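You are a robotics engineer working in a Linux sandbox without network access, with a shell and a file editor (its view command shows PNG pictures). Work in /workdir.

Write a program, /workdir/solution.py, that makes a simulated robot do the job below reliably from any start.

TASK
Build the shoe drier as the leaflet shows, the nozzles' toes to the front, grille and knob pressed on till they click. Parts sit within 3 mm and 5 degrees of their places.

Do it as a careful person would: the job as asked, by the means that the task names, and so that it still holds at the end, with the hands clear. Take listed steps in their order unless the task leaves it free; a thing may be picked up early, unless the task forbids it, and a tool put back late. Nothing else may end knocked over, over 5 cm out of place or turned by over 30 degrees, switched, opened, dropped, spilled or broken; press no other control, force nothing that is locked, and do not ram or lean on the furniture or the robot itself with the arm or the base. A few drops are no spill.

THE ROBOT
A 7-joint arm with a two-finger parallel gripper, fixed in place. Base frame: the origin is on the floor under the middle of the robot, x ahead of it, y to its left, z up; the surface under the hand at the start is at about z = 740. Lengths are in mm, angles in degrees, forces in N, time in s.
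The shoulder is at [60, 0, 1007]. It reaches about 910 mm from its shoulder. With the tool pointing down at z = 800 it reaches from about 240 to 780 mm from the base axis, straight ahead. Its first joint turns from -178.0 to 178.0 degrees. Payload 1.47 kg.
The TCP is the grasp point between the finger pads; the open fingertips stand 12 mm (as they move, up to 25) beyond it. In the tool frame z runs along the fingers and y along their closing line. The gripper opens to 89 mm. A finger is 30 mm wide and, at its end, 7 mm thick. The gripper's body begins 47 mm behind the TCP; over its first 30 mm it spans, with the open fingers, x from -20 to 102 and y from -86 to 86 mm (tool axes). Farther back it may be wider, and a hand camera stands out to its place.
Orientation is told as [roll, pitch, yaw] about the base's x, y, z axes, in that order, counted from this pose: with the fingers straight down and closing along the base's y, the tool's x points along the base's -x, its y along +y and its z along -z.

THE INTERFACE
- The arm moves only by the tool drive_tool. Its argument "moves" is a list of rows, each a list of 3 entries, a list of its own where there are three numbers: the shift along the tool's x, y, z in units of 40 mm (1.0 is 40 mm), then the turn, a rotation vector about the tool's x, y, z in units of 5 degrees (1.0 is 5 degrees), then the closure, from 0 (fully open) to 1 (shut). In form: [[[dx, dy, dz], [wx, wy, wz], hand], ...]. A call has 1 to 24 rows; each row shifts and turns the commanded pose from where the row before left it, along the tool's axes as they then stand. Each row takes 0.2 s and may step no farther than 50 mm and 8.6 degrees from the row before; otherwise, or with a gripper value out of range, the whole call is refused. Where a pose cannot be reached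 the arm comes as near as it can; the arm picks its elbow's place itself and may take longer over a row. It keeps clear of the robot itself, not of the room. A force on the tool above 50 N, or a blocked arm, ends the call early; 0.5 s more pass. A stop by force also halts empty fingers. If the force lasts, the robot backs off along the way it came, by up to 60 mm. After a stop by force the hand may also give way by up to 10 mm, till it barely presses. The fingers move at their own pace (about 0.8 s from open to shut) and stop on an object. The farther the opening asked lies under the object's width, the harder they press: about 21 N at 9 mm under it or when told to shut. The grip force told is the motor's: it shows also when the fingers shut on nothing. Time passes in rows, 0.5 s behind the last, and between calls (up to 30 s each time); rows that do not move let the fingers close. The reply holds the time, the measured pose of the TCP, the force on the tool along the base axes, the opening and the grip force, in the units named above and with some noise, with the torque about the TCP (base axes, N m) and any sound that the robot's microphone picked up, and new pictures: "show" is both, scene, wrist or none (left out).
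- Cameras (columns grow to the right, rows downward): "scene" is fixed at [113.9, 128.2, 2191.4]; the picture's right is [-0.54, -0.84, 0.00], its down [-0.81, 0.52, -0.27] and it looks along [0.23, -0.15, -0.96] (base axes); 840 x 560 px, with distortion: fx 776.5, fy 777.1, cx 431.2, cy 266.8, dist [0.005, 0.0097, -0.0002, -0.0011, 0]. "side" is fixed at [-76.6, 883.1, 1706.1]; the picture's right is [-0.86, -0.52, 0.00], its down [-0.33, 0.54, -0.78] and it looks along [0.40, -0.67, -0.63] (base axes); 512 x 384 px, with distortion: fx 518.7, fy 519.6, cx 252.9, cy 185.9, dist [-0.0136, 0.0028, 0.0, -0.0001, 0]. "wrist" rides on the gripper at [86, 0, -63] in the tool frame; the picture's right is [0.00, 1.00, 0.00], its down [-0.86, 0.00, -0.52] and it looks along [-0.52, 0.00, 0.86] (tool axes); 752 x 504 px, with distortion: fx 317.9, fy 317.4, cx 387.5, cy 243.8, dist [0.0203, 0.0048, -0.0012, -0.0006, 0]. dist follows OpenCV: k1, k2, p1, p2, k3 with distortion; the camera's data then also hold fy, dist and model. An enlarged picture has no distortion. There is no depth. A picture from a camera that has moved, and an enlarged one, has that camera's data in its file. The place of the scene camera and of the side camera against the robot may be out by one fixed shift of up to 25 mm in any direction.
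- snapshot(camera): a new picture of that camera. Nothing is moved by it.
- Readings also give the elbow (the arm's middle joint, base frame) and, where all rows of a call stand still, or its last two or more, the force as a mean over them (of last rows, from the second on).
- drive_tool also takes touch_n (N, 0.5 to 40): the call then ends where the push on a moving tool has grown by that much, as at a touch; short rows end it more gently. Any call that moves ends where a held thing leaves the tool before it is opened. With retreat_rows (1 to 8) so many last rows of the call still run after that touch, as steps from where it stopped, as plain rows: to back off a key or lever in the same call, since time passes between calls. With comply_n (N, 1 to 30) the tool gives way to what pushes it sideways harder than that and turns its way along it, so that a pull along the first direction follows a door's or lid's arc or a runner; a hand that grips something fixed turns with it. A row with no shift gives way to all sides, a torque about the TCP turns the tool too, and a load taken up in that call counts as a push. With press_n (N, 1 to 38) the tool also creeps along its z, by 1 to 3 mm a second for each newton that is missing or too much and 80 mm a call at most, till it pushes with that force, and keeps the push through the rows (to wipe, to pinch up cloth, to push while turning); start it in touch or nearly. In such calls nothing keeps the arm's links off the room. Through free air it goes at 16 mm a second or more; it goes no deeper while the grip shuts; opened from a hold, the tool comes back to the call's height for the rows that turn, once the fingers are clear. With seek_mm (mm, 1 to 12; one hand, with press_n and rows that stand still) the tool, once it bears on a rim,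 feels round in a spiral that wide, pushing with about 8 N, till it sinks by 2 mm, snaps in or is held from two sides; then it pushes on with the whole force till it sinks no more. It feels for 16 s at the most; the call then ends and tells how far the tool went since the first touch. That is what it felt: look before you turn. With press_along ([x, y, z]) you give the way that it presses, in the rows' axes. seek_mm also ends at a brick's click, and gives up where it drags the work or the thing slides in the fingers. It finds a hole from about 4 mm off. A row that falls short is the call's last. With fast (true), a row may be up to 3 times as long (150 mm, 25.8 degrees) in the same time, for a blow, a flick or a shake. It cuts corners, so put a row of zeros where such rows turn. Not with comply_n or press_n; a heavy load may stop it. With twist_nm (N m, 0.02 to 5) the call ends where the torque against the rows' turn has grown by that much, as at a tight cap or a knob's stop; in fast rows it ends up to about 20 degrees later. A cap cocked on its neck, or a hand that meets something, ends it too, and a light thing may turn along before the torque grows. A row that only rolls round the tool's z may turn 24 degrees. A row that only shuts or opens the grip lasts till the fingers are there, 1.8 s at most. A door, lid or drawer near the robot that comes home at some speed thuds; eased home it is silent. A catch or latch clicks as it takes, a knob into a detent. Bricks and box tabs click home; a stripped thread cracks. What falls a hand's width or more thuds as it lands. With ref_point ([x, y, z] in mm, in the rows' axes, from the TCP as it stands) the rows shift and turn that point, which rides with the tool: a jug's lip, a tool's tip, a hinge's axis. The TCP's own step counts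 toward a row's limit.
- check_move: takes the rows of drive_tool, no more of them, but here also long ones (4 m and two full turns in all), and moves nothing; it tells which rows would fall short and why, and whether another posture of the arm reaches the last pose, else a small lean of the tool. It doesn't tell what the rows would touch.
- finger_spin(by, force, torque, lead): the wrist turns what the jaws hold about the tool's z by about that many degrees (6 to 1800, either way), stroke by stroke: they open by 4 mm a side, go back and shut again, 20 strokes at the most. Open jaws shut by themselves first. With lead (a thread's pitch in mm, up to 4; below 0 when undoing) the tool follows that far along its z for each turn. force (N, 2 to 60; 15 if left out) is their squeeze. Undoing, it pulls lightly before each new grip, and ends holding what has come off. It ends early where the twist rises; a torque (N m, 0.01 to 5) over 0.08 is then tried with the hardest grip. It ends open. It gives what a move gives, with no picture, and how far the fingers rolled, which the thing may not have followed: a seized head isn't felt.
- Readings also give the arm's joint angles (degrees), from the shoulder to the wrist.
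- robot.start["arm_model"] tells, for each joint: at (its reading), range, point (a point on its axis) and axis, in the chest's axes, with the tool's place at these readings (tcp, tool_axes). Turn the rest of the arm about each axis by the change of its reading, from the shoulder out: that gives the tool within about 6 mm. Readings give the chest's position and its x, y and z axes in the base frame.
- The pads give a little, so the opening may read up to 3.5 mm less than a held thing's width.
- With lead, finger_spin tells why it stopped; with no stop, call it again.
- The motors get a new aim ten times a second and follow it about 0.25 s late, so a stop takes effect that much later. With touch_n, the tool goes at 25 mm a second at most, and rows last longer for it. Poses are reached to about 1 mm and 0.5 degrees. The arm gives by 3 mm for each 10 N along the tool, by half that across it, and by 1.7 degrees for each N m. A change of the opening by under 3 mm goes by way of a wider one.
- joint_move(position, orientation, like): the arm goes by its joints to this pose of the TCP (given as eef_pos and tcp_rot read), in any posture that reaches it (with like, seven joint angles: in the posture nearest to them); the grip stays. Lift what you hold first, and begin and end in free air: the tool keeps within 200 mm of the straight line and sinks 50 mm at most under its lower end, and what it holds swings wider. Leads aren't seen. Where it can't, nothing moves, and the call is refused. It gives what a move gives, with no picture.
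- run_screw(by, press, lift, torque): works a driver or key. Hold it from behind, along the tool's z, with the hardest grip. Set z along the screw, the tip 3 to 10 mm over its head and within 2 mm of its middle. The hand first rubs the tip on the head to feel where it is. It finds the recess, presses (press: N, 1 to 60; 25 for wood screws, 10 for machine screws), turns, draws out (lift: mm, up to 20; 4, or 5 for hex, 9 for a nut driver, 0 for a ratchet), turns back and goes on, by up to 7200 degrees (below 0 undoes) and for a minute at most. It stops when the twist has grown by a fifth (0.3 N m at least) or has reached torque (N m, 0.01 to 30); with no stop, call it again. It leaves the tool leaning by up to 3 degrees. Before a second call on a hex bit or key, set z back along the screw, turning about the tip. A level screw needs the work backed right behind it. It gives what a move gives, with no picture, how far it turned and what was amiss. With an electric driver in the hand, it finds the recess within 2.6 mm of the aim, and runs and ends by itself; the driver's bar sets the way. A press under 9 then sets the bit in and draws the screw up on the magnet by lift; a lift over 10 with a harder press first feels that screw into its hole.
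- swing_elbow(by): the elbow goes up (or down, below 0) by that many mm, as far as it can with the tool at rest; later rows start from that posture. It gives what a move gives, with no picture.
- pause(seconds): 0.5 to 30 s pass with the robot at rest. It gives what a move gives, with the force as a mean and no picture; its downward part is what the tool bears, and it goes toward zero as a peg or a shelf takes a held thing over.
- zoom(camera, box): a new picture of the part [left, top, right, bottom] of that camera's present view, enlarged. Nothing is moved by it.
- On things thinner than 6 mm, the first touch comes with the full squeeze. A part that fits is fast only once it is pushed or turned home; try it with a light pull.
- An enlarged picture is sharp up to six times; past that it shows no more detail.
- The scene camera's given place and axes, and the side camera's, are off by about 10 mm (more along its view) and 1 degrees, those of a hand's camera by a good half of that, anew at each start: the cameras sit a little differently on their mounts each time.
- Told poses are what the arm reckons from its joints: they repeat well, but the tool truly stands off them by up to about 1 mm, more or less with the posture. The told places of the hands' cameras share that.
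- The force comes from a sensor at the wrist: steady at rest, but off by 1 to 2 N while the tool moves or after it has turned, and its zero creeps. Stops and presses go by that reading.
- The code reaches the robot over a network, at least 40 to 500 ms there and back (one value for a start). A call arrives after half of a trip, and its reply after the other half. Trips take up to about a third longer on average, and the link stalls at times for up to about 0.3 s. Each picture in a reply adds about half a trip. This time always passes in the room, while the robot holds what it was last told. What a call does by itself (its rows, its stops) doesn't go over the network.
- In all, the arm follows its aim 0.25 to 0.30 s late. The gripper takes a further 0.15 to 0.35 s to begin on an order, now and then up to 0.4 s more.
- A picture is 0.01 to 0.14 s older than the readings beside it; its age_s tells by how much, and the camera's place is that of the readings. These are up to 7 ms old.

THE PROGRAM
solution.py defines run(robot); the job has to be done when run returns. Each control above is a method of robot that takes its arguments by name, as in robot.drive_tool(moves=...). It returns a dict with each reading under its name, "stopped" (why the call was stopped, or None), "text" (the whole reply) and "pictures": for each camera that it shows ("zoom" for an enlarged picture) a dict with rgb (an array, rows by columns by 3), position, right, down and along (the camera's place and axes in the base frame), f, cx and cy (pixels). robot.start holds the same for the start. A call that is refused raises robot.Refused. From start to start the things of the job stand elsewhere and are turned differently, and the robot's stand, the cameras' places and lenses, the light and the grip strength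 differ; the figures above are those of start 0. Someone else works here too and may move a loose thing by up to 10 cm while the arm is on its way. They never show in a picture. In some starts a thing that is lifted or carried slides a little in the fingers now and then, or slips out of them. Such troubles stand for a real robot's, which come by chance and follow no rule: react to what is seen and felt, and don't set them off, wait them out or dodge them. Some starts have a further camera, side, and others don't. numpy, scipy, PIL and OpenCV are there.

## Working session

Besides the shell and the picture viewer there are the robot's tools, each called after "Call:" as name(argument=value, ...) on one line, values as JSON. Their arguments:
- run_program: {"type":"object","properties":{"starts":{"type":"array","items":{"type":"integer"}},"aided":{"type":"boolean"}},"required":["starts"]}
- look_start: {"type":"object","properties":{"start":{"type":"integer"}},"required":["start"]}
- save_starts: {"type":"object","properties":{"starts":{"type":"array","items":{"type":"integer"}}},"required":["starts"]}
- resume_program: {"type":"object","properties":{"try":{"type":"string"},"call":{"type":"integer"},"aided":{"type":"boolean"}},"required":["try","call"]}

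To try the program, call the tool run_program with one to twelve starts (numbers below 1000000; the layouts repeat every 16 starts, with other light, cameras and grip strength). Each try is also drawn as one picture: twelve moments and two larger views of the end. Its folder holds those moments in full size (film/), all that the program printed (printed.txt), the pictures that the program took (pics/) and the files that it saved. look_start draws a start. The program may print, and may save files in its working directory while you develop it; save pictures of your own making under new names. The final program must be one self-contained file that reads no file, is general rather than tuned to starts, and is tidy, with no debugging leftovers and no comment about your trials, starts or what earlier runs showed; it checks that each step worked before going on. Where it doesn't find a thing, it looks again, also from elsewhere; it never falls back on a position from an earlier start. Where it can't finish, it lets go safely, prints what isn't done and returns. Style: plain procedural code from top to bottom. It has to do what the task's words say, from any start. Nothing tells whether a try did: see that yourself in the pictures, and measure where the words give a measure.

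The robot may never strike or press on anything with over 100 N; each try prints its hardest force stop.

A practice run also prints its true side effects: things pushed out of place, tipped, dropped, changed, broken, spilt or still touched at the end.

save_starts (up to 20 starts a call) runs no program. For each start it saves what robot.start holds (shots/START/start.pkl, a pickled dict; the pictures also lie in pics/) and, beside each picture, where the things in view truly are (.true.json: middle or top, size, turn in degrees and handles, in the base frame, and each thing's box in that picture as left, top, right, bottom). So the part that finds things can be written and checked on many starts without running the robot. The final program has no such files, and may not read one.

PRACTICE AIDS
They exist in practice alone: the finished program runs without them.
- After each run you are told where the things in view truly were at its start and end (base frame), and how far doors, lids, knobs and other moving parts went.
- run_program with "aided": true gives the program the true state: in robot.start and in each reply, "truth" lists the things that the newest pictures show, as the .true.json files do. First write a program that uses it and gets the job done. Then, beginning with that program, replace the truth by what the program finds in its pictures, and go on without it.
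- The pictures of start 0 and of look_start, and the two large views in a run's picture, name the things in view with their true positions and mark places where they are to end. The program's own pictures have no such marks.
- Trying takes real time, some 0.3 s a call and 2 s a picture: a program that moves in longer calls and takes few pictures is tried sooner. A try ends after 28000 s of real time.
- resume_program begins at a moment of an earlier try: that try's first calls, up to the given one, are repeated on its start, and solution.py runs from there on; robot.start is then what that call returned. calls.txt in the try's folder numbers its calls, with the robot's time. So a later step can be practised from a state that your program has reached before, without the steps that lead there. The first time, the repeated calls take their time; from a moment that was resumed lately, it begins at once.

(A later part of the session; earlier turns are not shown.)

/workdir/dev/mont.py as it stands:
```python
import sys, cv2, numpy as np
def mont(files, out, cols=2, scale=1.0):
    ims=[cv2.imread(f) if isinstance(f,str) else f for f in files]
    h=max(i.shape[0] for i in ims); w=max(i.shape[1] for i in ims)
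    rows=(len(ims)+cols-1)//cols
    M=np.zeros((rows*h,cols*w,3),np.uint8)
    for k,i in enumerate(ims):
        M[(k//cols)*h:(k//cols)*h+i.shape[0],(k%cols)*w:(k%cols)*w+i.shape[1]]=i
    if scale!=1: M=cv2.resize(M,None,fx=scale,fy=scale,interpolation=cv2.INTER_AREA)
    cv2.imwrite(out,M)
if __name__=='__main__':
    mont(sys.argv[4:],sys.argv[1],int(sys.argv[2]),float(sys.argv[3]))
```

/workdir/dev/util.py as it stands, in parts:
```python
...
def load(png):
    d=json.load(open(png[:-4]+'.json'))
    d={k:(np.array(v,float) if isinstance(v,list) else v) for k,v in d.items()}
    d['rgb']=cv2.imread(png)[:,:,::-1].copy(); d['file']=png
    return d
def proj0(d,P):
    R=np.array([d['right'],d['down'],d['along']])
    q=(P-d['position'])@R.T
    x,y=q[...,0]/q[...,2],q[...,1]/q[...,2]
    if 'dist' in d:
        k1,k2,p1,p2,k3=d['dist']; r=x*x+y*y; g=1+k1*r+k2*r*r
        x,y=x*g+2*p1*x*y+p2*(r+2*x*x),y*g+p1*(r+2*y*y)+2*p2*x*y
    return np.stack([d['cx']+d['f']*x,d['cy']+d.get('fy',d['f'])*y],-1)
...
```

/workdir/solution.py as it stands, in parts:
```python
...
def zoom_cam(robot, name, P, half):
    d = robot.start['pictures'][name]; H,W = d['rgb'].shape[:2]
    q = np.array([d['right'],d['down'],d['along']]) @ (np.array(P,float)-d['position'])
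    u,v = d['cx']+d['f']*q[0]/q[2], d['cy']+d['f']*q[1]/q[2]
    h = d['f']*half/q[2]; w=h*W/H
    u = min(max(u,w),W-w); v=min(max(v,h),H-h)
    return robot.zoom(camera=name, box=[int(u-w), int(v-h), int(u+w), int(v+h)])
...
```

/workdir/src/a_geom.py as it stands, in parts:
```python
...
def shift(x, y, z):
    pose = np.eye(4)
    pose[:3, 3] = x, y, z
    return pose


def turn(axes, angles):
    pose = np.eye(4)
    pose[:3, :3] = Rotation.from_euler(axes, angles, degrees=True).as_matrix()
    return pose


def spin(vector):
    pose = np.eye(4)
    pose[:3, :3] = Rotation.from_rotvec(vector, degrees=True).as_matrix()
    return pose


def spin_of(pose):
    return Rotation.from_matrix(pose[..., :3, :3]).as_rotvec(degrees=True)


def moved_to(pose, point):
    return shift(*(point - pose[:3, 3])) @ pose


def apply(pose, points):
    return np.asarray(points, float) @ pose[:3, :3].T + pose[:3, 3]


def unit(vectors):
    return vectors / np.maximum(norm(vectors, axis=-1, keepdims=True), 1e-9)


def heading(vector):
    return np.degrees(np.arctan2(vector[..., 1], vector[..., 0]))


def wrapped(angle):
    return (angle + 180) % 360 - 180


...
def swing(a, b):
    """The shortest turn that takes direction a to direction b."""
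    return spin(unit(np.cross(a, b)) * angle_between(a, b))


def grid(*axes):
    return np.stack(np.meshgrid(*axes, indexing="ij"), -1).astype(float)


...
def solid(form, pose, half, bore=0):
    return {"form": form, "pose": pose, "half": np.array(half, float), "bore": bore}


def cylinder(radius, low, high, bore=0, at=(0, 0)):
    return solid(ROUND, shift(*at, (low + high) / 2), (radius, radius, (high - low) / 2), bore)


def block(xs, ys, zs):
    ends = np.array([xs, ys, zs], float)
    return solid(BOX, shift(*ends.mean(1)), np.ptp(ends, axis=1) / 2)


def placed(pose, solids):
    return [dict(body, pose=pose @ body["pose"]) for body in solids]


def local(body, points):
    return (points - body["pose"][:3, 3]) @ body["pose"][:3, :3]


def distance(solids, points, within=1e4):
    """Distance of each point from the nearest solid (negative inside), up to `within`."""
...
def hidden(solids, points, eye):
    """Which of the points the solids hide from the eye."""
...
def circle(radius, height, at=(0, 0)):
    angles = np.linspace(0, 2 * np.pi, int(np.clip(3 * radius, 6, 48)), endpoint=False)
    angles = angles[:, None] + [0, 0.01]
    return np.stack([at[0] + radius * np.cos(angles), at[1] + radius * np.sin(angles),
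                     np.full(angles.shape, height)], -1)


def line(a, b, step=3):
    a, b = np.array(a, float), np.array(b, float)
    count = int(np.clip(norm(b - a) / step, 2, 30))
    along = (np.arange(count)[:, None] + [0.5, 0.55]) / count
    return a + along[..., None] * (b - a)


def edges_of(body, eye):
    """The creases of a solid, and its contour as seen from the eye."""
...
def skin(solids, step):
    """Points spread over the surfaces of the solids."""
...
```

View /workdir/v/a.png

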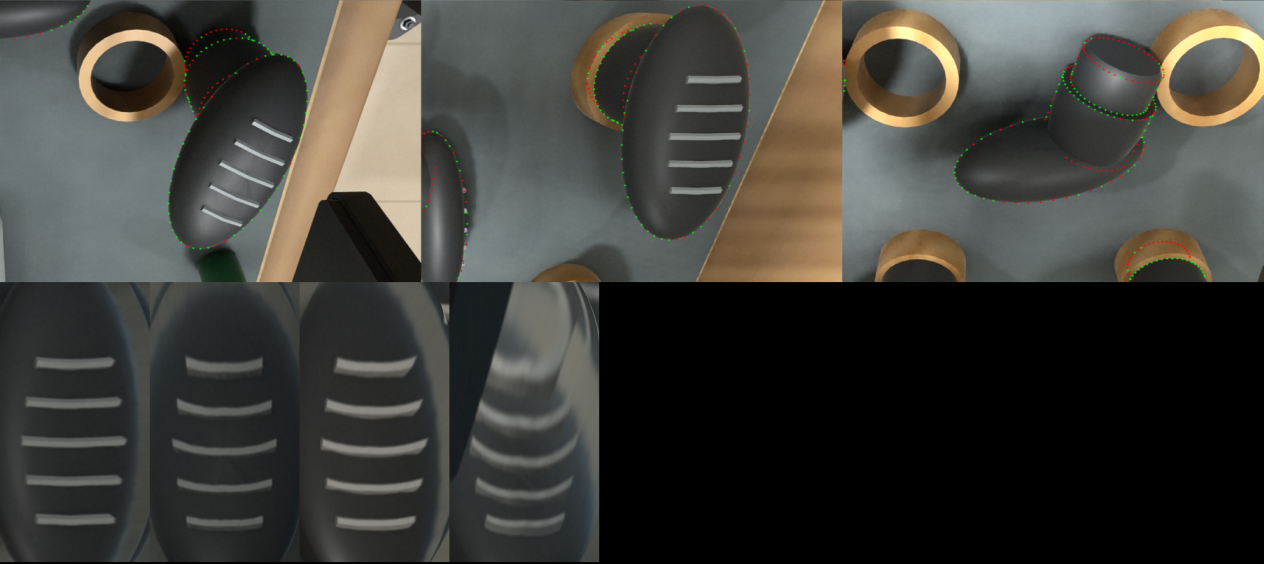

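```bash
cd /workdir; cat > src/b_model.py <<'EOF'


# ---------------------------------------------------------------- the kit and the bench

UP = np.array([0, 0, 1.0])

# A part's frame lies in the middle of its foot with z up; a nozzle's toe points along x.
# The base's frame has x to its back and y to its left.
HEAD = shift(12, 0, 49.3) @ turn("y", -21.2)
HEAD_HALF = np.array([38, 18.9, 13.5])
RIBS = [np.array([x + side, y, 1.0 + HEAD_HALF[2] * np.sqrt(1 - (x / 38) ** 2 - (y / 19) ** 2)])
        for x in (-12.7, -4.2, 4.1, 12.4, 20.8) for side in (-1.2, 1.2) for y in (-4, 0, 4)]
SPIGOTS = [(x, y) for x in (45, -45) for y in (110, -110)]
SOCKETS = [(-36, 46), (-36, -46)]
SHAFT, WELL = (-46, 0), (42, 0)

SHAPES = {
    "base": [block((-85, 85), (-150, 150), (0, 45)), cylinder(2.5, 45, 57, at=SHAFT)]
    + [cylinder(20.4, 45, 53, at=at) for at in SPIGOTS]
    + [cylinder(15.2, 53, 69, at=at) for at in SPIGOTS]
    + [cylinder(14.8, 45, 59, 11.5, at) for at in SOCKETS]
    + [block((18.5, 65.5), (side * 32, side * 34.5), (45, 51)) for side in (-1, 1)]
    + [block((42 + side * 21, 42 + side * 23.5), (-32, 32), (45, 51)) for side in (-1, 1)],
    "filter": [block((-20, 20), (-31, 31), (0, 18))],
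    "grille": [block((-27.1, 27.1), (-38.1, 38.1), (0, 24))],
    "cartridge": [cylinder(11, 0, 44)],
    "knob": [cylinder(14.7, 0, 17.5)],
    "collar": [cylinder(27, 0, 16, 21)],
    "air tube": [cylinder(18, 0, 85, 15.85)],
    "riser": [cylinder(18, 15, 65, 15.85), cylinder(15.2, 0, 15, 13)],
    "nozzle": [cylinder(18, 15, 39), cylinder(15.2, 0, 15), solid(EGG, HEAD, HEAD_HALF)],
}

# Edges that show on a part besides those of its solids.
MARKS = {
    "base": [circle(12, 71, at) for at in SPIGOTS] + [circle(11.4, 59, at) for at in SOCKETS],
    "filter": [line((-16, y, 18.1), (16, y, 18.1), 10) for y in np.arange(-27, 28, 2)],
    "grille": [line((-23, y, 24), (23, y, 24), 10) for y in np.linspace(-34.6, 34.6, 20)],
    "cartridge": [circle(1.3, 44.1, at) for at in
                  [(0, 0)]],
    "nozzle": [apply(HEAD, [[point, point + (0, 0.1, 0)] for point in RIBS])],
}

# The bench, in the frame of the base as it stands at first.
HOLDERS = [(x, y) for x in (-23.5, -138.5) for y in (-225, -335)]
BENCH = ([block((-226, 116), (-409, 409), (-10, 0)),
          block((-254, 530), (-600, 490), (-60, -10)),
          block((-254, 120), (-600, 600), (-60, -10))]
         + [cylinder(21, 0, 16, 16.3, at) for at in HOLDERS])
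LEAFLET = shift(146, 40, 0) @ turn("z", 1.5) @ turn("y", -58) @ shift(145, 0, 0)
FURNITURE = [solid(BOX, LEAFLET, (160, 215, 4)), block((122, 560), (484, 1400), (-750, 1200))]


# ---------------------------------------------------------------- the hand

FULL_WIDTH = 89
POINTING_DOWN = np.diag([-1.0, 1, -1, 1])
CAMERA = shift(86, 0, -63) @ turn("y", -31.1) @ turn("z", 90)


def fingertip(width):
    """How far the fingertips stand beyond the TCP; they swing on links 55 mm long."""
    return np.sqrt(55 ** 2 - (width / 2 - 9) ** 2) - 29.7


def finger_solids(width):
    tip, y = fingertip(width), width / 2
    lean = np.degrees(np.arcsin((y - 9) / 55))
    finger = [block((-15.5, 15.5), (y, y + 7), (tip - 40, tip)),
              block((-15.5, 15.5), (y + 2, y + 12), (tip - 40, tip - 17)),
              block((-17, 17), (y + 3, y + 19), (tip - 54, tip - 38)),
              block((-15, 15), (y + 10, y + 34), (tip - 69, tip - 50)),
              solid(BOX, shift(0, 28, -83) @ turn("x", -lean) @ shift(0, 0, 22), (17, 16, 26))]
    return finger + placed(turn("z", 180), finger)


def body_solids():
    return [block((-20, 20), (-50, 50), (-100, -66)), block((-38, 38), (-50, 50), (-150, -85)),
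            solid(BOX, CAMERA @ shift(0, 0, -10), (24, 22, 16)),
            solid(BOX, shift(62, 0, -112) @ turn("y", 42), (8, 12, 45))]
EOF
cat > src/c_arm.py <<'EOF'


# ---------------------------------------------------------------- the arm

WRIST_REACH = 640


def arm_at(cell, joints):
    """The joints' points and axes and the tool's pose, for each row of joint angles."""
    model, count = cell["arm"], len(joints)
    frame = np.tile(cell["chest"], (count, 1, 1))
    points, axes = np.zeros((2, count, 7, 3))
    for i in range(7):
        point, axis = np.array(model["point"][i]), unit(np.array(model["axis"][i]))
        points[:, i] = frame[:, :3, :3] @ point + frame[:, :3, 3]
        axes[:, i] = frame[:, :3, :3] @ axis
        step = np.tile(np.eye(4), (count, 1, 1))
        step[:, :3, :3] = Rotation.from_rotvec(
            np.outer(joints[:, i] - model["at"][i], axis), degrees=True).as_matrix()
        step[:, :3, 3] = point - step[:, :3, :3] @ point
        frame = frame @ step
    tool = shift(*model["tcp"])
    tool[:3, :3] = Rotation.from_matrix(np.transpose(model["tool_axes"])).as_matrix()
    return points, axes, frame @ tool


def postures(cell, poses):
    """Elbow-up joint angles for each pose, and whether they reach it with some room to spare."""
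    poses = np.array(poses)
    shoulder = apply(cell["chest"], cell["arm"]["point"][0])
    low, high = np.transpose(cell["arm"]["range"])
    along, across = poses[:, :3, 2], poses[:, :3, 0]
    level = across + (along - UP) * across[:, 2:] / np.maximum(1 - along[:, 2:], 0.1)
    joints = np.tile([0, 10, 0, 100, 0, 70, 0.0], (len(poses), 1))
    joints[:, 0] = heading(poses[:, :3, 3] - 200 * along - shoulder)
    joints[:, 6] = wrapped(joints[:, 0] - heading(level))
    for _ in range(18):
        points, axes, tool = arm_at(cell, joints)
        twist = np.radians(spin_of(poses[:, :3, :3] @ tool[:, :3, :3].transpose(0, 2, 1)))
        miss = np.hstack([poses[:, :3, 3] - tool[:, :3, 3], 200 * twist])
        rates = np.concatenate([np.cross(axes, tool[:, None, :3, 3] - points), 200 * axes], -1)
        step = (rates @ np.linalg.solve(rates.transpose(0, 2, 1) @ rates + 100 * np.eye(6),
                                        miss[..., None]))[..., 0]
        joints += np.degrees(step) / np.maximum(np.abs(step).max(1, keepdims=True) / 0.3, 1)
    wrist = points[:, 5] - shoulder
    reached = ((norm(miss, axis=1) < 1) & (joints > low + 3).all(1) & (joints < high - 3).all(1)
               & (np.abs(joints[:, 6]) < 155) & (np.abs(joints[:, 2]) < 70) & (joints[:, 1] > -50)
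               & (norm(wrist, axis=1) < WRIST_REACH) & (norm(wrist[:, :2], axis=1) > 140))
    return joints, reached


def arm_balls(cell, joints):
    """Centres of balls, 50 mm in radius, that cover the forearm and the wrist."""
    points, axes, tool = arm_at(cell, np.atleast_2d(joints))
    balls = [tool[:, :3, 3] - back * tool[:, :3, 2] for back in (180, 220, 250)]
    balls += [points[:, 5] - back * axes[:, 4] + side * axes[:, 5]
              for back in (0, 60, 120) for side in (-45, 0, 45)]
    balls += [points[:, 5] - back * axes[:, 4] for back in (180, 240, 300)]
    return np.stack(balls, 1)


def obstacles(cell, but=None):
    solids = placed(cell["bench"], BENCH + FURNITURE) + placed(cell["base"], SHAPES["base"])
    for part in cell["parts"]:
        if part is not but and part is not cell["held"]:
            solids += placed(part["pose"], SHAPES[part["kind"]])
    return solids


def swept(poses, points):
    poses = np.array(poses)
    return points @ poses[:, :3, :3].transpose(0, 2, 1) + poses[:, None, :3, 3]


def note(cell, reply):
    cell["reply"] = reply
    cell["tool"] = shift(*reply["eef_pos"]) @ turn("xyz", reply["tcp_rot"]) @ POINTING_DOWN
    cell["clicked"] |= "click" in reply["text"].lower()
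    return reply


def between(a, b, share):
    pose = a @ spin(share * spin_of(inv(a) @ b))
    return moved_to(pose, a[:3, 3] + share * (b[:3, 3] - a[:3, 3]))


def drive(cell, poses, step=40, **options):
    """Move through the poses. True if the tool got to the last of them."""
    track = [cell["tool"]]
    for pose in poses:
        start = track[-1]
        change = inv(start) @ pose
        count = int(max(norm(change[:3, 3]) / step, norm(spin_of(change)) / 8)) + 1
        track += [between(start, pose, (i + 1) / count) for i in range(count)]
    # A short last row brings the tool in gently and exactly.
    last = norm(track[-1][:3, 3] - track[-2][:3, 3])
    if last > 6:
        track.insert(-1, between(track[-2], track[-1], 1 - 2.5 / last))
    closure = 1 - cell["width"] / FULL_WIDTH
    changes = [inv(a) @ b for a, b in zip(track, track[1:])]
    rows = [[(c[:3, 3] / 40).tolist(), (spin_of(c) / 5).tolist(), closure] for c in changes]
    for first in range(0, len(rows), 24):
        if note(cell, cell["robot"].drive_tool(moves=rows[first:first + 24], **options))["stopped"]:
            return False
        miss = inv(cell["tool"]) @ track[min(first + 24, len(rows))]
        if norm(miss[:3, 3]) > 6 or norm(spin_of(miss)) > 4:
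            return False
    return True


def stand(cell, rows=1, **options):
    row = [[0, 0, 0], [0, 0, 0], 1 - cell["width"] / FULL_WIDTH]
    return note(cell, cell["robot"].drive_tool(moves=[row] * rows, **options))


def set_width(cell, width):
    cell["width"] = float(np.clip(width, 0, FULL_WIDTH))
    return stand(cell)["width"]


def raised(cell, pose, height):
    """The pose lifted to a height, and drawn in as far as the arm needs to reach it."""
    pose = shift(0, 0, max(height - pose[2, 3], 0)) @ pose
    outward = unit(pose[:3, 3] * (1, 1, 0)) * np.sign(norm(pose[:2, 3]) - 480)
    options = [shift(*(-back * outward)) @ pose for back in range(0, 200, 20)]
    joints, reached = postures(cell, options)
    return options[reached.argmax()], joints[reached.argmax()]


def route(cell, goal):
    """The lowest way to the goal that passes well over everything, or None."""
    outline = skin(finger_solids(cell["width"]) + body_solids(), 14)
    if cell["held"]:
        outline = np.vstack([outline, apply(cell["grip"], skin(SHAPES[cell["held"]["kind"]], 10))])
    solids, start = obstacles(cell), cell["tool"]
    room = distance(solids, swept([start, goal], outline), 30).min(1)
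    for level in range(105, 420, 25):
        ends = []
        for pose in (start, goal):
            hang = pose[2, 3] - apply(pose, outline)[:, 2].min()
            ends.append(raised(cell, pose, cell["bench"][2, 3] + level + hang))
        (up, first), (over, last) = ends
        joints = np.linspace(first, last, 25)
        arc = arm_at(cell, joints)[2]
        legs = [[between(a, b, share) for share in np.linspace(0, 1, 9)]
                for a, b in ((start, up), (goal, over))]
        if (all(distance(solids, swept(leg, outline), 30).min() > min(gap - 2, 6)
                for leg, gap in zip(legs, room))
                and distance(solids, swept(arc, outline), 30).min() > 18
                and distance(solids, arm_balls(cell, joints), 80).min() > 60):
            changes = inv(arc[:-1]) @ arc[1:]
            rows = np.maximum(norm(changes[:, :3, 3], axis=1) / 37, norm(spin_of(changes), axis=1) / 7.5)
            rows = np.append(0, np.cumsum(rows))
            shares = np.interp(np.linspace(0, rows[-1], int(rows[-1]) + 2), rows, np.linspace(0, 1, 25))
            arc = arm_at(cell, first + np.outer(shares, last - first))[2]
            return [up, *arc[1:-1], over, goal]
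    return None


def travel(cell, goal):
    way = route(cell, goal)
    if way is None:
        return False
    way = [a for a, b in zip(way, way[1:]) if not np.allclose(a, b)] + [goal]
    return drive(cell, way)
EOF
cat > src/d_sight.py <<'EOF'


# ---------------------------------------------------------------- pictures

BINS = 12


def project(view, points):
    """Pixels of points; those behind the camera fall far outside the picture."""
    q = local(view, points)
    return view["centre"] + view["f"] * q[..., :2] / np.maximum(q[..., 2:], 1)


def in_picture(view, pixels, border=3):
    return ((pixels >= border) & (pixels < np.array(view["image"].shape[1::-1]) - 1 - border)).all(-1)


def pixel_index(view, pixels):
    rows, columns = view["image"].shape[:2]
    return (np.clip(pixels[..., 1] + 0.5, 0, rows - 1).astype(int),
            np.clip(pixels[..., 0] + 0.5, 0, columns - 1).astype(int))


def take_view(cell, point=None, radius=None):
    """A picture from the hand: all that it sees, or enlarged round a point."""
    lens = cell["robot"].start["pictures"]["wrist"]
    size = np.array(lens["rgb"].shape[1::-1])
    middle, half = size / 2, size / 2
    if point is not None:
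        q = apply(inv(cell["tool"] @ CAMERA), point)
        half = size * np.clip(lens["f"] * radius / max(q[2], 1) / size[1], 0.1, 0.5)
        middle = np.clip([lens["cx"], lens["cy"]] + lens["f"] * q[:2] / max(q[2], 1), half, size - half)
    box = np.round([*(middle - half), *(middle + half)]).astype(int).tolist()
    picture = cell["robot"].zoom(camera="wrist", box=box)["pictures"]["zoom"]
    return as_view(cell, picture, cell["reply"]["width"])


def as_view(cell, picture, width):
    told = shift(*picture["position"])
    told[:3, :3] = Rotation.from_matrix(
        np.transpose([picture["right"], picture["down"], picture["along"]])).as_matrix()
    image = cv2.GaussianBlur(np.float32(picture["rgb"] / cell["white"]), (0, 0), 0.8)
    slopes = np.array([cv2.Sobel(image, -1, *order) / 8 for order in ((1, 0), (0, 1))])
    slopes = np.take_along_axis(slopes, norm(slopes, axis=0).argmax(-1)[None, ..., None], -1)[..., 0]
    # The least slope that counts as an edge grows with the grain and the brightness.
    faint = 2.5 * np.percentile(norm(slopes, axis=0), 35) + 0.008 * image.max(-1) + 0.15
    across, down = np.clip(100 * slopes / faint, -20000, 20000).astype(np.int16)
    edge = cv2.Canny(across, down, 100, 180, L2gradient=True) > 0
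    facing = np.arctan2(slopes[1], slopes[0]) / np.pi * BINS
    # For each direction, the distance to the nearest edge that faces it, in quarter pixels.
    gaps = []
    for i in range(BINS):
        alike = edge & (np.abs((facing - i + BINS / 2) % BINS - BINS / 2) < 1.3)
        gaps.append(np.minimum(4 * cv2.distanceTransform(np.uint8(~alike), cv2.DIST_L2, 3), 255))
    return {"told": told, "pose": told @ cell["mount"], "f": picture["f"],
            "centre": np.array([picture["cx"], picture["cy"]]) - 0.5,
            "image": image, "faint": faint, "gaps": np.uint8(gaps),
            "fingers": placed(told @ inv(CAMERA), finger_solids(width))}


def viewpoint(cell, target, eye):
    """A tool pose that puts the camera at or near the eye, looking at the target; or None."""
    easy = 430 * unit(target * (1, 1, 0)) + (0, 0, max(eye[2], cell["bench"][2, 3] + 380))
    outline = skin(finger_solids(FULL_WIDTH) + body_solids(), 20)
    solids = obstacles(cell)
    for share in np.linspace(0, 1, 6):
        at = eye + share * (easy - eye)
        poses = [shift(*at) @ swing(-UP, target - at) @ turn("z", roll) @ POINTING_DOWN @ inv(CAMERA)
                 for roll in range(0, 360, 15)]
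        joints, reached = postures(cell, poses)
        reached &= distance(solids, swept(poses, outline), 50).min(1) > 40
        reached &= distance(solids, arm_balls(cell, joints), 100).min(1) > 80
        effort = norm(spin_of(inv(cell["tool"]) @ poses), axis=1) + 0.6 * np.abs(joints[:, 6])
        if reached.any():
            return poses[np.where(reached, effort, np.inf).argmin()]
    return None


def look(cell, target, eye, radius=None):
    """Go and look at the target. Gives a list: the view, if the camera got there."""
    pose = viewpoint(cell, target, eye)
    if pose is None or not travel(cell, pose):
        return []
    return [take_view(cell, target if radius else None, radius)]


# ---------------------------------------------------------------- fitting shapes to pictures

SKINS = {kind: skin(solids, 9) for kind, solids in SHAPES.items()}
HEIGHTS = {kind: points[:, 2].max() for kind, points in SKINS.items()}


def middle_of(kind, pose):
    return apply(pose, (0, 0, HEIGHTS[kind] / 2))


def nudged(pose, pivot, change):
    """The pose after a shift and a turn (six numbers) in the pivot's frame."""
    return pivot @ shift(*change[:3]) @ spin(change[3:]) @ inv(pivot) @ pose


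def pixel_rates(view, points, pivot):
    """How the points' pixels move with each of the six numbers of a nudge."""
    axes = pivot[:3, :3].T[:, None]
    moves = np.concatenate([np.broadcast_to(axes, (3, len(points), 3)),
                            np.radians(np.cross(axes, points - pivot[:3, 3]))])
    return (project(view, points + 0.01 * moves) - project(view, points)) / 0.01


def visible_edges(kind, pose, view, others=()):
    """Points on the edges that the view should show, with their pixels and normals."""
    solids, eye = placed(pose, SHAPES[kind]), view["pose"][:3, 3]
    edges = [apply(pose, np.concatenate(MARKS[kind]))] if kind in MARKS else []
    if kind != "base":
        edges += [edges_of(body, eye) for body in solids]
    edges = np.concatenate(edges)
    pixels = project(view, edges)
    keep = in_picture(view, pixels[:, 0]) & ~hidden([*solids, *others], edges[:, 0], eye)
    normals = unit(pixels[keep, 1] - pixels[keep, 0]) @ [[0, 1], [-1, 0]]
    return edges[keep, 0], pixels[keep, 0], normals


def in_the_way(kind, pose, view, others):
    """The fingers and other solids that come near the line of sight to a part."""
    sight = np.linspace(middle_of(kind, pose), view["pose"][:3, 3], 30)
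    size = norm(np.ptp(SKINS[kind], axis=0)) / 2 + 10
    return [body for body in view["fingers"] + list(others) if distance([body], sight, size).min() < size]


def edge_gaps(view, pixels, normals):
    """Distance in pixels to the nearest edge that runs the same way."""
    facing = np.round(heading(normals) / 180 * BINS).astype(int) % BINS
    return view["gaps"][(facing, *pixel_index(view, pixels))] / np.float32(4)


def edge_offsets(view, pixels, normals, reach):
    """How far along each normal the likeliest edge lies, and how clear it is (0: there is none)."""
    steps = np.arange(-np.ceil(reach) - 1, np.ceil(reach) + 1.1, 0.5)
    profile = 0
    for aside in (-1.2, 0, 1.2):
        at = pixels + aside * normals @ [[0, 1], [-1, 0]]
        at = np.float32(at[:, None] + steps[:, None] * normals[:, None])
        profile += cv2.remap(view["image"], at, None, cv2.INTER_CUBIC, borderMode=cv2.BORDER_REPLICATE) / 3
    slope = np.abs(profile[:, 2:] - profile[:, :-2]).max(-1) / view["faint"][pixel_index(view, pixels)][:, None]
    before, peak, after, steps = slope[:, :-2], slope[:, 1:-1], slope[:, 2:], steps[2:-2]
    clear = ((peak >= before) & (peak > after) & (peak > 1)) * peak / (peak + 5)
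    best = np.arange(len(pixels)), (clear * np.exp(-(steps / reach) ** 2)).argmax(1)
    fine = 0.25 * (before - after)[best] / np.minimum((before - 2 * peak + after)[best], -1e-6)
    return np.where(clear[best] > 0, steps[best[1]] + fine, 0), clear[best]


def pixels_per_mm(view, point):
    return view["f"] / max(local(view, point)[2], 1)


def search(kind, pose, views, spread, axes=np.eye(4), others=()):
    """The pose, within about `spread` along and about the axes, whose edges lie best on the pictures'."""
    spread, draws = np.array(spread, float), np.random.default_rng(0)
    blockers = [in_the_way(kind, pose, view, others) for view in views]
    for scale in (1, 0.7, 0.45, 0.3, 0.18, 0.1):
        pivot = moved_to(axes, middle_of(kind, pose))
        changes = draws.normal(size=(400, 6)) * spread * scale * draws.uniform(0.2, 1, (400, 1))
        changes[0] = 0
        scores = np.zeros(len(changes))
        for view, solids in zip(views, blockers):
            points, pixels, normals = visible_edges(kind, pose, view, solids)
            gaps = edge_gaps(view, pixels + np.tensordot(changes, pixel_rates(view, points, pivot), 1), normals)
            slack = max(0.4 * spread[:3].max() * scale * pixels_per_mm(view, pivot[:3, 3]), 1)
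            scores += (1 / (1 + (gaps / slack) ** 2)).sum(1)
        pose = nudged(pose, pivot, changes[scores.argmax()])
    return pose


def refine(kind, pose, views, spread, axes=np.eye(4), others=(), reaches=(3, 2, 1.5)):
    """Settle the pose on the nearest edges, to a fraction of a pixel."""
    blockers = [in_the_way(kind, pose, view, others) for view in views]
    stiffness, total = 1 / np.maximum(spread, 1e-4) ** 2, np.zeros(6)
    for reach in reaches:
        pivot = moved_to(axes, middle_of(kind, pose))
        rows = [np.zeros((0, 8))]
        for view, solids in zip(views, blockers):
            points, pixels, normals = visible_edges(kind, pose, view, solids)
            if len(points):
                rates = (pixel_rates(view, points, pivot) * normals).sum(-1).T
                rows.append(np.column_stack([rates, *edge_offsets(view, pixels, normals, reach)]))
        rows = np.concatenate(rows)
        rates, offsets, change = rows[:, :6], rows[:, 6], np.zeros(6)
        for _ in range(6):
            weighed = rates.T * rows[:, 7] / (1 + (3 * (offsets - rates @ change) / reach) ** 2) ** 1.5
            change = np.linalg.solve(weighed @ rates + np.diag(stiffness), weighed @ offsets - stiffness * total)
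        pose, total = nudged(pose, pivot, change), total + change
    return pose


def edge_match(kind, pose, views, others=()):
    """The share of the expected edge points that the views do show, and how many were expected."""
    hits = [np.zeros(0)]
    for view in views:
        _, pixels, normals = visible_edges(kind, pose, view, in_the_way(kind, pose, view, others))
        slack = max(1.2, 0.7 * pixels_per_mm(view, middle_of(kind, pose)))
        hits.append(edge_gaps(view, pixels, normals) <= slack)
    hits = np.concatenate(hits)
    return hits.sum() / max(len(hits), 1), len(hits)


# ---------------------------------------------------------------- the base and the camera's mount

SPIGOT_TOPS = 821


def spot_base(view, level):
    """The base's pose from its six dark openings, with the spigots' tops near that level; or None."""
    xs = np.arange(-600, 600, 3)
    plane = grid(xs + view["pose"][0, 3], xs + view["pose"][1, 3], [level])[:, :, 0]
    flat = cv2.remap(view["image"].min(-1), np.float32(project(view, plane)), None, cv2.INTER_LINEAR)
    ring = np.abs(norm(grid(range(-7, 8), range(-7, 8)), axis=-1) - 6.5) < 0.5
    around, inside = cv2.erode(flat, np.uint8(ring)), cv2.blur(flat, (3, 3))
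    holes = cv2.blur(cv2.dilate(np.maximum(around - inside, 0) / (around + 30), np.ones((4, 4))), (3, 3))
    best = 0, None
    for yaw in range(0, 360, 2):
        offsets = np.round(apply(turn("z", yaw), [(*at, 0) for at in SPIGOTS + SOCKETS])[:, :2] / 3)
        score = sum(np.roll(holes, -offset.astype(int), (0, 1)) for offset in offsets)
        if score.max() > best[0]:
            best = score.max(), shift(*plane.reshape(-1, 3)[score.argmax()] - 71 * UP) @ turn("z", yaw)
    return base_in(view, best[1], (5, 5, 12, 0, 0, 2)) if best[0] > 0.8 else None


def base_in(view, pose, spread):
    for scale in (1, 0.3):
        pose = search("base", pose, [view], np.multiply(spread, scale))
    pose = refine("base", pose, [view], (5, 5, 5, 1, 1, 2), reaches=(4, 3, 2, 1.5))
    share, count = edge_match("base", pose, [view])
    return pose if share > 0.7 and count > 110 else None


def find_base(cell):
    """Look down from over the bench, in one direction after another, till the base shows."""
    facing = heading(cell["tool"][:3, 3])
    for aside in (0, -35, 35, -70, 70):
        angle = float(wrapped(facing + aside))
        pose = turn("z", angle) @ shift(450, 0, 1130) @ turn("z", 180) @ POINTING_DOWN @ turn("y", 25)
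        rpy = Rotation.from_matrix((pose @ POINTING_DOWN)[:3, :3]).as_euler("xyz", degrees=True)
        try:
            note(cell, cell["robot"].joint_move(position=pose[:3, 3].tolist(), orientation=rpy.tolist(),
                                                like=postures(cell, [pose])[0][0].tolist()))
        except cell["robot"].Refused:
            continue
        base = spot_base(take_view(cell), SPIGOT_TOPS)
        if base is not None:
            cell["base"] = cell["bench"] = shift(*base[:3, 3]) @ turn("z", heading(base[:3, 0]))
            return True
    return False


def calibrate(cell):
    """Find the camera's true mount, the colour of the light and the base's exact pose together."""
    target, sightings = apply(cell["base"], (0, 0, 60)), []
    facing = heading(target) + 180
    for yaw, tilt, away in ((0, 31, 330), (60, 5, 300), (120, -5, 310), (0, -5, 270), (-60, 25, 350), (-120, -5, 310)):
        camera = turn("z", facing + yaw) @ POINTING_DOWN @ turn("y", tilt) @ CAMERA
        pose = moved_to(camera, target - away * camera[:3, 2]) @ inv(CAMERA)
        if travel(cell, raised(cell, pose, 0)[0]):
            view = take_view(cell, target, 150)
            seen = spot_base(view, cell["base"][2, 3] + 71)
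            if seen is not None:
                sightings.append((view, seen))
    if len(sightings) < 4:
        return False
    marks = np.concatenate(MARKS["base"])[::6, 0]

    def unpack(values):
        return shift(*values[:3]) @ spin(values[3:6]), cell["base"] @ shift(*values[6:9]) @ turn("z", values[9])

    def misses(values):
        mount, base = unpack(values)
        return np.ravel([project(dict(view, pose=view["told"] @ mount), apply(base, marks))
                         - project(view, apply(seen, marks)) for view, seen in sightings])

    result = least_squares(misses, np.zeros(10), loss="soft_l1", f_scale=0.5)
    if np.median(np.abs(result.fun)) > 0.8:
        return False
    cell["mount"], cell["base"] = unpack(result.x)
    cell["bench"] = cell["base"]
    lid = grid(np.linspace(-8, 8, 3), np.linspace(-120, 120, 25), [45]).reshape(-1, 3)
    shades = np.concatenate([view["image"][pixel_index(view, project(view, apply(seen, lid)))]
                             for view, seen in sightings]) * cell["white"]
    shades = shades[shades.max(1) <= max(235, np.percentile(shades.max(1), 15))]
    cell["white"] = np.median(shades / shades.mean(1, keepdims=True), axis=0)
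    return True


def bench_views(cell):
    views = []
    stops = [(-150, y) for y in (-420, -210, 0, 210, 420)] + [(50, y) for y in (380, 210, 0, -210, -420)]
    for x, y in stops:
        views += look(cell, apply(cell["bench"], (0.7 * x, y, 0)), apply(cell["bench"], (x, y, 380)))
    return views


def new_cell(robot):
    chest = shift(*robot.start["chest position"])
    chest[:3, :3] = Rotation.from_matrix(np.transpose(robot.start["chest axes"])).as_matrix()
    cell = {"robot": robot, "arm": robot.start["arm_model"], "chest": chest, "width": FULL_WIDTH,
            "mount": np.eye(4), "white": np.ones(3), "parts": [], "held": None, "clicked": False}
    note(cell, robot.start)
    return cell
EOF
cat > dev/e3.py <<'EOF'
import pickle, time
np.set_printoptions(precision=2, suppress=True, linewidth=160)
def zoom_cam(robot, name, P, half):
    d = robot.start['pictures'][name]; H,W = d['rgb'].shape[:2]
    q = np.array([d['right'],d['down'],d['along']]) @ (np.array(P,float)-d['position'])
    u,v = d['cx']+d['f']*q[0]/q[2], d['cy']+d['f']*q[1]/q[2]
    h = d['f']*half/q[2]; w=h*W/H
    u = min(max(u,w),W-w); v=min(max(v,h),H-h)
    return robot.zoom(camera=name, box=[int(u-w), int(v-h), int(u+w), int(v+h)])
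def run(robot):
    t0=time.time()
    cell=new_cell(robot)
    print(find_base(cell), cell['base'][:3,3], heading(cell['base'][:3,0]))
    print(calibrate(cell), cell['base'][:3,3], heading(cell['base'][:3,0]), cell['mount'][:3,3], spin_of(cell['mount']), cell['white'])
    V=bench_views(cell); print(len(V), cell['reply']['time'], time.process_time(), t0, time.time())
    pickle.dump({k:v for k,v in cell.items() if k not in ('robot',)},open('cell.pkl','wb'))
EOF
cat src/[a-d]_*.py dev/e3.py > solution.py
cat > dev/t1.py <<'EOF'
from util import *
import time
for f in sorted(glob.glob('/workdir/src/[a-d]_*.py')): exec(open(f).read())
class R: pass
for s in (0,16,3,19,23,1001,15):
    r=R(); r.start=pickle.load(open(f'/workdir/shots/{s}/start.pkl','rb'))
    cell=new_cell(r); d=dict(r.start['pictures']['wrist'])
    K=np.array([[d['f'],0,d['cx']],[0,d['fy'],d['cy']],[0,0,1]]); K2=K.copy(); K2[1,1]=d['f']
    d['rgb']=cv2.undistort(d['rgb'],K,d['dist'],None,K2)
    t=time.time(); v=as_view(cell,d,89); t1=time.time(); b=spot_base(v,821)
    print(s,None if b is None else (b[:3,3],spin_of(b)),t1-t,time.time()-t1, frame(s)[:3,3])
    print(arm_at(cell,np.array([r.start['joint angles']]))[2][0][:3,3]-cell['tool'][:3,3])
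    if b is not None:
        cell['base']=cell['bench']=b; cell['tool']=shift(450, 0, 1130) @ turn("z", 180) @ POINTING_DOWN @ turn("y", 25)
        p=viewpoint(cell,apply(b,(35,380,0)),apply(b,(50,380,380))); t=time.time(); w=route(cell,p); print(p[:3,3],len(w),time.time()-t, postures(cell,[p]))
EOF
cd dev; python3 t1.py
```

```text
0 (array([597.63, -56.71, 743.83]), array([-0.29,  0.75, -0.52])) 0.1578528881072998 0.1618940830230713 [550. -50.   0.]
[-0.26 -0.07  0.48]
[ 611.27  313.62 1025.11] 13 0.021480321884155273 (array([[ 33.13,  11.76,  -1.96, 103.12, -10.95,  38.39,  23.45]]), array([ True]))
16 (array([603.44, -53.41, 740.54]), array([-0.16,  0.48, -0.19])) 0.11421394348144531 0.13292670249938965 [550. -50.   0.]
[0.06 0.19 0.1 ]
[ 613.49  316.57 1022.74] 13 0.02169966697692871 (array([[ 33.36,  12.34,  -2.07, 102.84, -11.2 ,  37.82,  23.83]]), array([ True]))
3 (array([550.85,  52.58, 752.44]), array([ 0.25,  0.6 , -0.01])) 0.11145544052124023 0.13189697265625 [500.  50.   0.]
[0.17 0.45 0.2 ]
[ 558.96  431.35 1037.33] 15 0.021708250045776367 (array([[ 49.74,  20.99,  -3.89,  86.23, -22.86,  54.67,  56.77]]), array([ True]))
19 (array([552.77,  50.98, 747.55]), array([-0.12,  0.28,  0.51])) 0.11391162872314453 0.13113141059875488 [500.  50.   0.]
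[-0.05 -0.84  0.46]
[ 555.78  431.96 1030.1 ] 16 0.022672176361083984 (array([[ 50.31,  20.88,  -4.17,  87.56, -23.77,  53.77,  57.82]]), array([ True]))
23 (array([655.52,  50.73, 751.39]), array([ 0.47,  0.23, -0.3 ])) 0.11649250984191895 0.1353161334991455 [600.  50.   0.]
[0.03 0.22 0.28]
[ 663.66  428.17 1037.78] 17 0.021396398544311523 (array([[ 42.36,  39.02,  -3.99,  59.39, -17.4 ,  59.97,  45.78]]), array([ True]))
1001 (array([540.02,   1.93, 758.39]), array([0.03, 0.3 , 0.  ])) 0.11758899688720703 0.13341760635375977 [500.   0.   0.]
[-0.06 -0.1   0.11]
[ 552.05  361.23 1041.64] 13 0.021500825881958008 (array([[ 37.22,   5.64,  -0.5 , 108.99,  -3.51,  36.57,   9.4 ]]), array([ True]))
15 (array([611.42,  56.63, 740.24]), array([0.23, 0.33, 0.1 ])) 0.11757063865661621 0.13759446144104004 [550.  50.   0.]
[-0.18  0.11  0.23]
[ 617.44  435.59 1025.05] 16 0.022106409072875977 (array([[ 45.99,  31.16,  -4.12,  73.52, -20.38,  55.44,  51.63]]), array([ True]))
```

Call:
run_program(starts=[2,15,4,1])

```text
start 2: the program ran to its end; ended at 50 s after 34 calls; force stops 0; side effects: none; picture: runs/006_start2/film.png
truly, at the start (base frame, mm): drip collar middle [474.0, 485.0, 758.0], turned -168.0 degrees; air tube middle [735.0, 315.0, 792.0], turned -158.0 degrees; nozzle middle [479.0, -113.0, 783.0], turned 152.0 degrees; drip collar middle [622.0, 550.0, 748.0], turned -143.0 degrees; air tube middle [552.0, 296.0, 792.0], turned 80.0 degrees; nozzle middle [500.0, -235.0, 784.0], turned -90.0 degrees; drip collar middle [725.0, 480.0, 758.0], turned -115.0 degrees; air tube middle [655.0, 296.0, 792.0], turned -91.0 degrees; riser tube middle [722.0, -149.0, 782.0], turned -21.0 degrees; nozzle middle [572.0, -143.0, 769.0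], turned 153.0 degrees; drip collar middle [553.0, 392.0, 758.0], turned 160.0 degrees; air tube middle [429.0, 359.0, 792.0], turned 158.0 degrees; riser tube middle [458.0, -303.0, 782.0], turned -57.0 degrees; nozzle middle [615.0, -235.0, 784.0], turned -90.0 degrees; charcoal cartridge middle [769.0, 89.0, 772.0], turned -95.0 degrees; charcoal cartridge middle [454.0, 0.0, 772.0], turned -33.0 degrees
truly, at the end (base frame, mm): drip collar middle [474.0, 485.0, 758.0], turned -168.0 degrees; air tube middle [735.0, 315.0, 792.0], turned -158.0 degrees; nozzle middle [479.0, -113.0, 783.0], turned 152.0 degrees; drip collar middle [622.0, 550.0, 748.0], turned -143.0 degrees; air tube middle [552.0, 296.0, 792.0], turned 80.0 degrees; nozzle middle [500.0, -235.0, 784.0], turned -90.0 degrees; drip collar middle [725.0, 480.0, 758.0], turned -115.0 degrees; air tube middle [655.0, 296.0, 792.0], turned -91.0 degrees; riser tube middle [722.0, -149.0, 782.0], turned -21.0 degrees; nozzle middle [572.0, -143.0, 769.0], turned 153.0 degrees; drip collar middle [553.0, 392.0, 758.0], turned 160.0 degrees; air tube middle [429.0, 359.0, 792.0], turned 158.0 degrees; riser tube middle [458.0, -303.0, 782.0], turned -57.0 degrees; nozzle middle [615.0, -235.0, 784.0], turned -90.0 degrees; charcoal cartridge middle [769.0, 89.0, 772.0], turned -95.0 degrees; charcoal cartridge middle [454.0, 0.0, 772.0], turned -33.0 degrees
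True [654.8  107.83 759.2 ] 0.25874043438134253
True [652.46 100.45 750.57] 0.02313428359237787 [5.58 0.39 9.93] [0.06 0.06 0.24] [0.96 1.02 1.02]
10 50.2 4.048921011 1797975873.8990536 1797975925.9783838

start 15: the program ran to its end; ended at 53 s after 34 calls; force stops 0; side effects: none; picture: runs/006_start15/film.png
truly, at the start (base frame, mm): drip collar middle [432.0, 444.0, 758.0], turned 24.0 degrees; air tube middle [716.0, 510.0, 757.0], turned -4.0 degrees; nozzle middle [450.0, -175.0, 784.0], turned -90.0 degrees; drip collar middle [624.0, 376.0, 758.0], turned -2.0 degrees; air tube middle [555.0, 307.0, 792.0], turned -171.0 degrees; nozzle middle [450.0, -285.0, 784.0], turned -90.0 degrees; drip collar middle [745.0, 321.0, 754.0], turned 84.0 degrees; air tube middle [461.0, 338.0, 792.0], turned 96.0 degrees; riser tube middle [707.0, -197.0, 782.0], turned -119.0 degrees; nozzle middle [565.0, -175.0, 784.0], turned -90.0 degrees; drip collar middle [526.0, 415.0, 758.0], turned 18.0 degrees; air tube middle [633.0, 307.0, 792.0], turned 116.0 degrees; riser tube middle [703.0, -264.0, 782.0], turned 125.0 degrees; nozzle middle [565.0, -285.0, 784.0], turned -90.0 degrees; charcoal cartridge middle [383.0, -291.0, 772.0], turned 44.0 degrees; charcoal cartridge middle [407.0, -129.0, 772.0], turned -9.0 degrees
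truly, at the end (base frame, mm): drip collar middle [432.0, 444.0, 758.0], turned 24.0 degrees; air tube middle [716.0, 510.0, 757.0], turned -4.0 degrees; nozzle middle [450.0, -175.0, 784.0], turned -90.0 degrees; drip collar middle [624.0, 376.0, 758.0], turned -2.0 degrees; air tube middle [555.0, 307.0, 792.0], turned -171.0 degrees; nozzle middle [450.0, -285.0, 784.0], turned -90.0 degrees; drip collar middle [745.0, 321.0, 754.0], turned 84.0 degrees; air tube middle [461.0, 338.0, 792.0], turned 96.0 degrees; riser tube middle [707.0, -197.0, 782.0], turned -119.0 degrees; nozzle middle [565.0, -175.0, 784.0], turned -90.0 degrees; drip collar middle [526.0, 415.0, 758.0], turned 18.0 degrees; air tube middle [633.0, 307.0, 792.0], turned 116.0 degrees; riser tube middle [703.0, -264.0, 782.0], turned 125.0 degrees; nozzle middle [565.0, -285.0, 784.0], turned -90.0 degrees; charcoal cartridge middle [383.0, -291.0, 772.0], turned 44.0 degrees; charcoal cartridge middle [407.0, -129.0, 772.0], turned -9.0 degrees
True [601.26  50.85 738.56] 0.18895870122117017
True [602.86  51.01 749.47] -0.2703949597064022 [-2.09 -2.91 -9.23] [-0.26 -0.18  0.23] [0.97 1.01 1.03]
10 52.8 4.123304776 1797975873.0757713 1797975929.2479846

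start 4: the program ran to its end; ended at 57 s after 34 calls; force stops 0; side effects: none; picture: runs/006_start4/film.png
truly, at the start (base frame, mm): drip collar middle [41.0, 443.0, 758.0], turned -134.0 degrees; air tube middle [197.0, 766.0, 758.0], turned -139.0 degrees; nozzle middle [477.0, 88.0, 784.0], turned -45.0 degrees; drip collar middle [59.0, 611.0, 748.0], turned -53.0 degrees; air tube middle [112.0, 415.0, 792.0], turned -133.0 degrees; nozzle middle [555.0, 11.0, 784.0], turned -45.0 degrees; drip collar middle [-18.0, 494.0, 755.0], turned -74.0 degrees; air tube middle [292.0, 639.0, 792.0], turned 121.0 degrees; riser tube middle [619.0, 216.0, 782.0], turned 16.0 degrees; nozzle middle [559.0, 170.0, 784.0], turned -45.0 degrees; drip collar middle [204.0, 518.0, 758.0], turned -136.0 degrees; air tube middle [308.0, 511.0, 792.0], turned 151.0 degrees; riser tube middle [609.0, -32.0, 782.0], turned -13.0 degrees; nozzle middle [636.0, 92.0, 784.0], turned -45.0 degrees; charcoal cartridge middle [410.0, 139.0, 772.0], turned 64.0 degrees; charcoal cartridge middle [457.0, 158.0, 772.0], turned 35.0 degrees
truly, at the end (base frame, mm): drip collar middle [41.0, 443.0, 758.0], turned -134.0 degrees; air tube middle [197.0, 766.0, 758.0], turned -139.0 degrees; nozzle middle [477.0, 88.0, 784.0], turned -45.0 degrees; drip collar middle [59.0, 611.0, 748.0], turned -53.0 degrees; air tube middle [112.0, 415.0, 792.0], turned -133.0 degrees; nozzle middle [555.0, 11.0, 784.0], turned -45.0 degrees; drip collar middle [-18.0, 494.0, 755.0], turned -74.0 degrees; air tube middle [292.0, 639.0, 792.0], turned 121.0 degrees; riser tube middle [619.0, 216.0, 782.0], turned 16.0 degrees; nozzle middle [559.0, 170.0, 784.0], turned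 -45.0 degrees; drip collar middle [204.0, 518.0, 758.0], turned -136.0 degrees; air tube middle [308.0, 511.0, 792.0], turned 151.0 degrees; riser tube middle [609.0, -32.0, 782.0], turned -13.0 degrees; nozzle middle [636.0, 92.0, 784.0], turned -45.0 degrees; charcoal cartridge middle [410.0, 139.0, 772.0], turned 64.0 degrees; charcoal cartridge middle [457.0, 158.0, 772.0], turned 35.0 degrees
True [426.56 357.9  757.32] 44.71033056690344
True [425.23 354.66 750.16] 45.206496210461616 [-1.17  4.73  9.23] [ 0.14  0.37 -0.41] [1.01 1.02 0.97]
10 56.3 4.150454163 1797975873.227487 1797975930.460864

start 1: the program ran to its end; ended at 60 s after 34 calls; force stops 0; side effects: none; picture: runs/006_start1/film.png
truly, at the start (base frame, mm): drip collar middle [430.0, 537.0, 748.0], turned -139.0 degrees; air tube middle [587.0, 504.0, 792.0], turned 149.0 degrees; nozzle middle [350.0, -125.0, 784.0], turned -90.0 degrees; drip collar middle [298.0, 443.0, 758.0], turned 67.0 degrees; air tube middle [313.0, 371.0, 792.0], turned -3.0 degrees; nozzle middle [350.0, -235.0, 784.0], turned -90.0 degrees; drip collar middle [572.0, 434.0, 758.0], turned -2.0 degrees; air tube middle [406.0, 433.0, 792.0], turned -33.0 degrees; riser tube middle [463.0, -326.0, 772.0], turned -169.0 degrees; nozzle middle [465.0, -125.0, 784.0], turned -90.0 degrees; drip collar middle [646.0, 396.0, 754.0], turned 13.0 degrees; air tube middle [345.0, 531.0, 782.0], turned -103.0 degrees; riser tube middle [589.0, -105.0, 782.0], turned -89.0 degrees; nozzle middle [465.0, -235.0, 784.0], turned -90.0 degrees; charcoal cartridge middle [281.0, -134.0, 772.0], turned -170.0 degrees; charcoal cartridge middle [285.0, -175.0, 772.0], turned 27.0 degrees
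truly, at the end (base frame, mm): drip collar middle [430.0, 537.0, 748.0], turned -139.0 degrees; air tube middle [587.0, 504.0, 792.0], turned 149.0 degrees; nozzle middle [350.0, -125.0, 784.0], turned -90.0 degrees; drip collar middle [298.0, 443.0, 758.0], turned 67.0 degrees; air tube middle [313.0, 371.0, 792.0], turned -3.0 degrees; nozzle middle [350.0, -235.0, 784.0], turned -90.0 degrees; drip collar middle [572.0, 434.0, 758.0], turned -2.0 degrees; air tube middle [406.0, 433.0, 792.0], turned -33.0 degrees; riser tube middle [463.0, -326.0, 772.0], turned -169.0 degrees; nozzle middle [465.0, -125.0, 784.0], turned -90.0 degrees; drip collar middle [646.0, 396.0, 754.0], turned 13.0 degrees; air tube middle [345.0, 531.0, 782.0], turned -103.0 degrees; riser tube middle [589.0, -105.0, 782.0], turned -89.0 degrees; nozzle middle [465.0, -235.0, 784.0], turned -90.0 degrees; charcoal cartridge middle [281.0, -134.0, 772.0], turned -170.0 degrees; charcoal cartridge middle [285.0, -175.0, 772.0], turned 27.0 degrees
True [503.86  98.99 735.57] -0.32277592170516545
True [501.27 100.39 750.19] 0.34867494737692384 [ -1.15   4.47 -14.94] [ 0.02 -0.11 -0.75] [0.99 1.01 1.  ]
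10 59.8 4.232894999 1797975873.0449693 1797975933.1832435
```

```bash
ls /workdir/runs /workdir/runs/*start2
```

```text
/workdir/runs:
002_start0
004_start18
005_start16
006_start1
006_start15
006_start2
006_start4

/workdir/runs/006_start2:
calls.txt
cell.pkl
film
film.png
pics
printed.txt
solution.py
```

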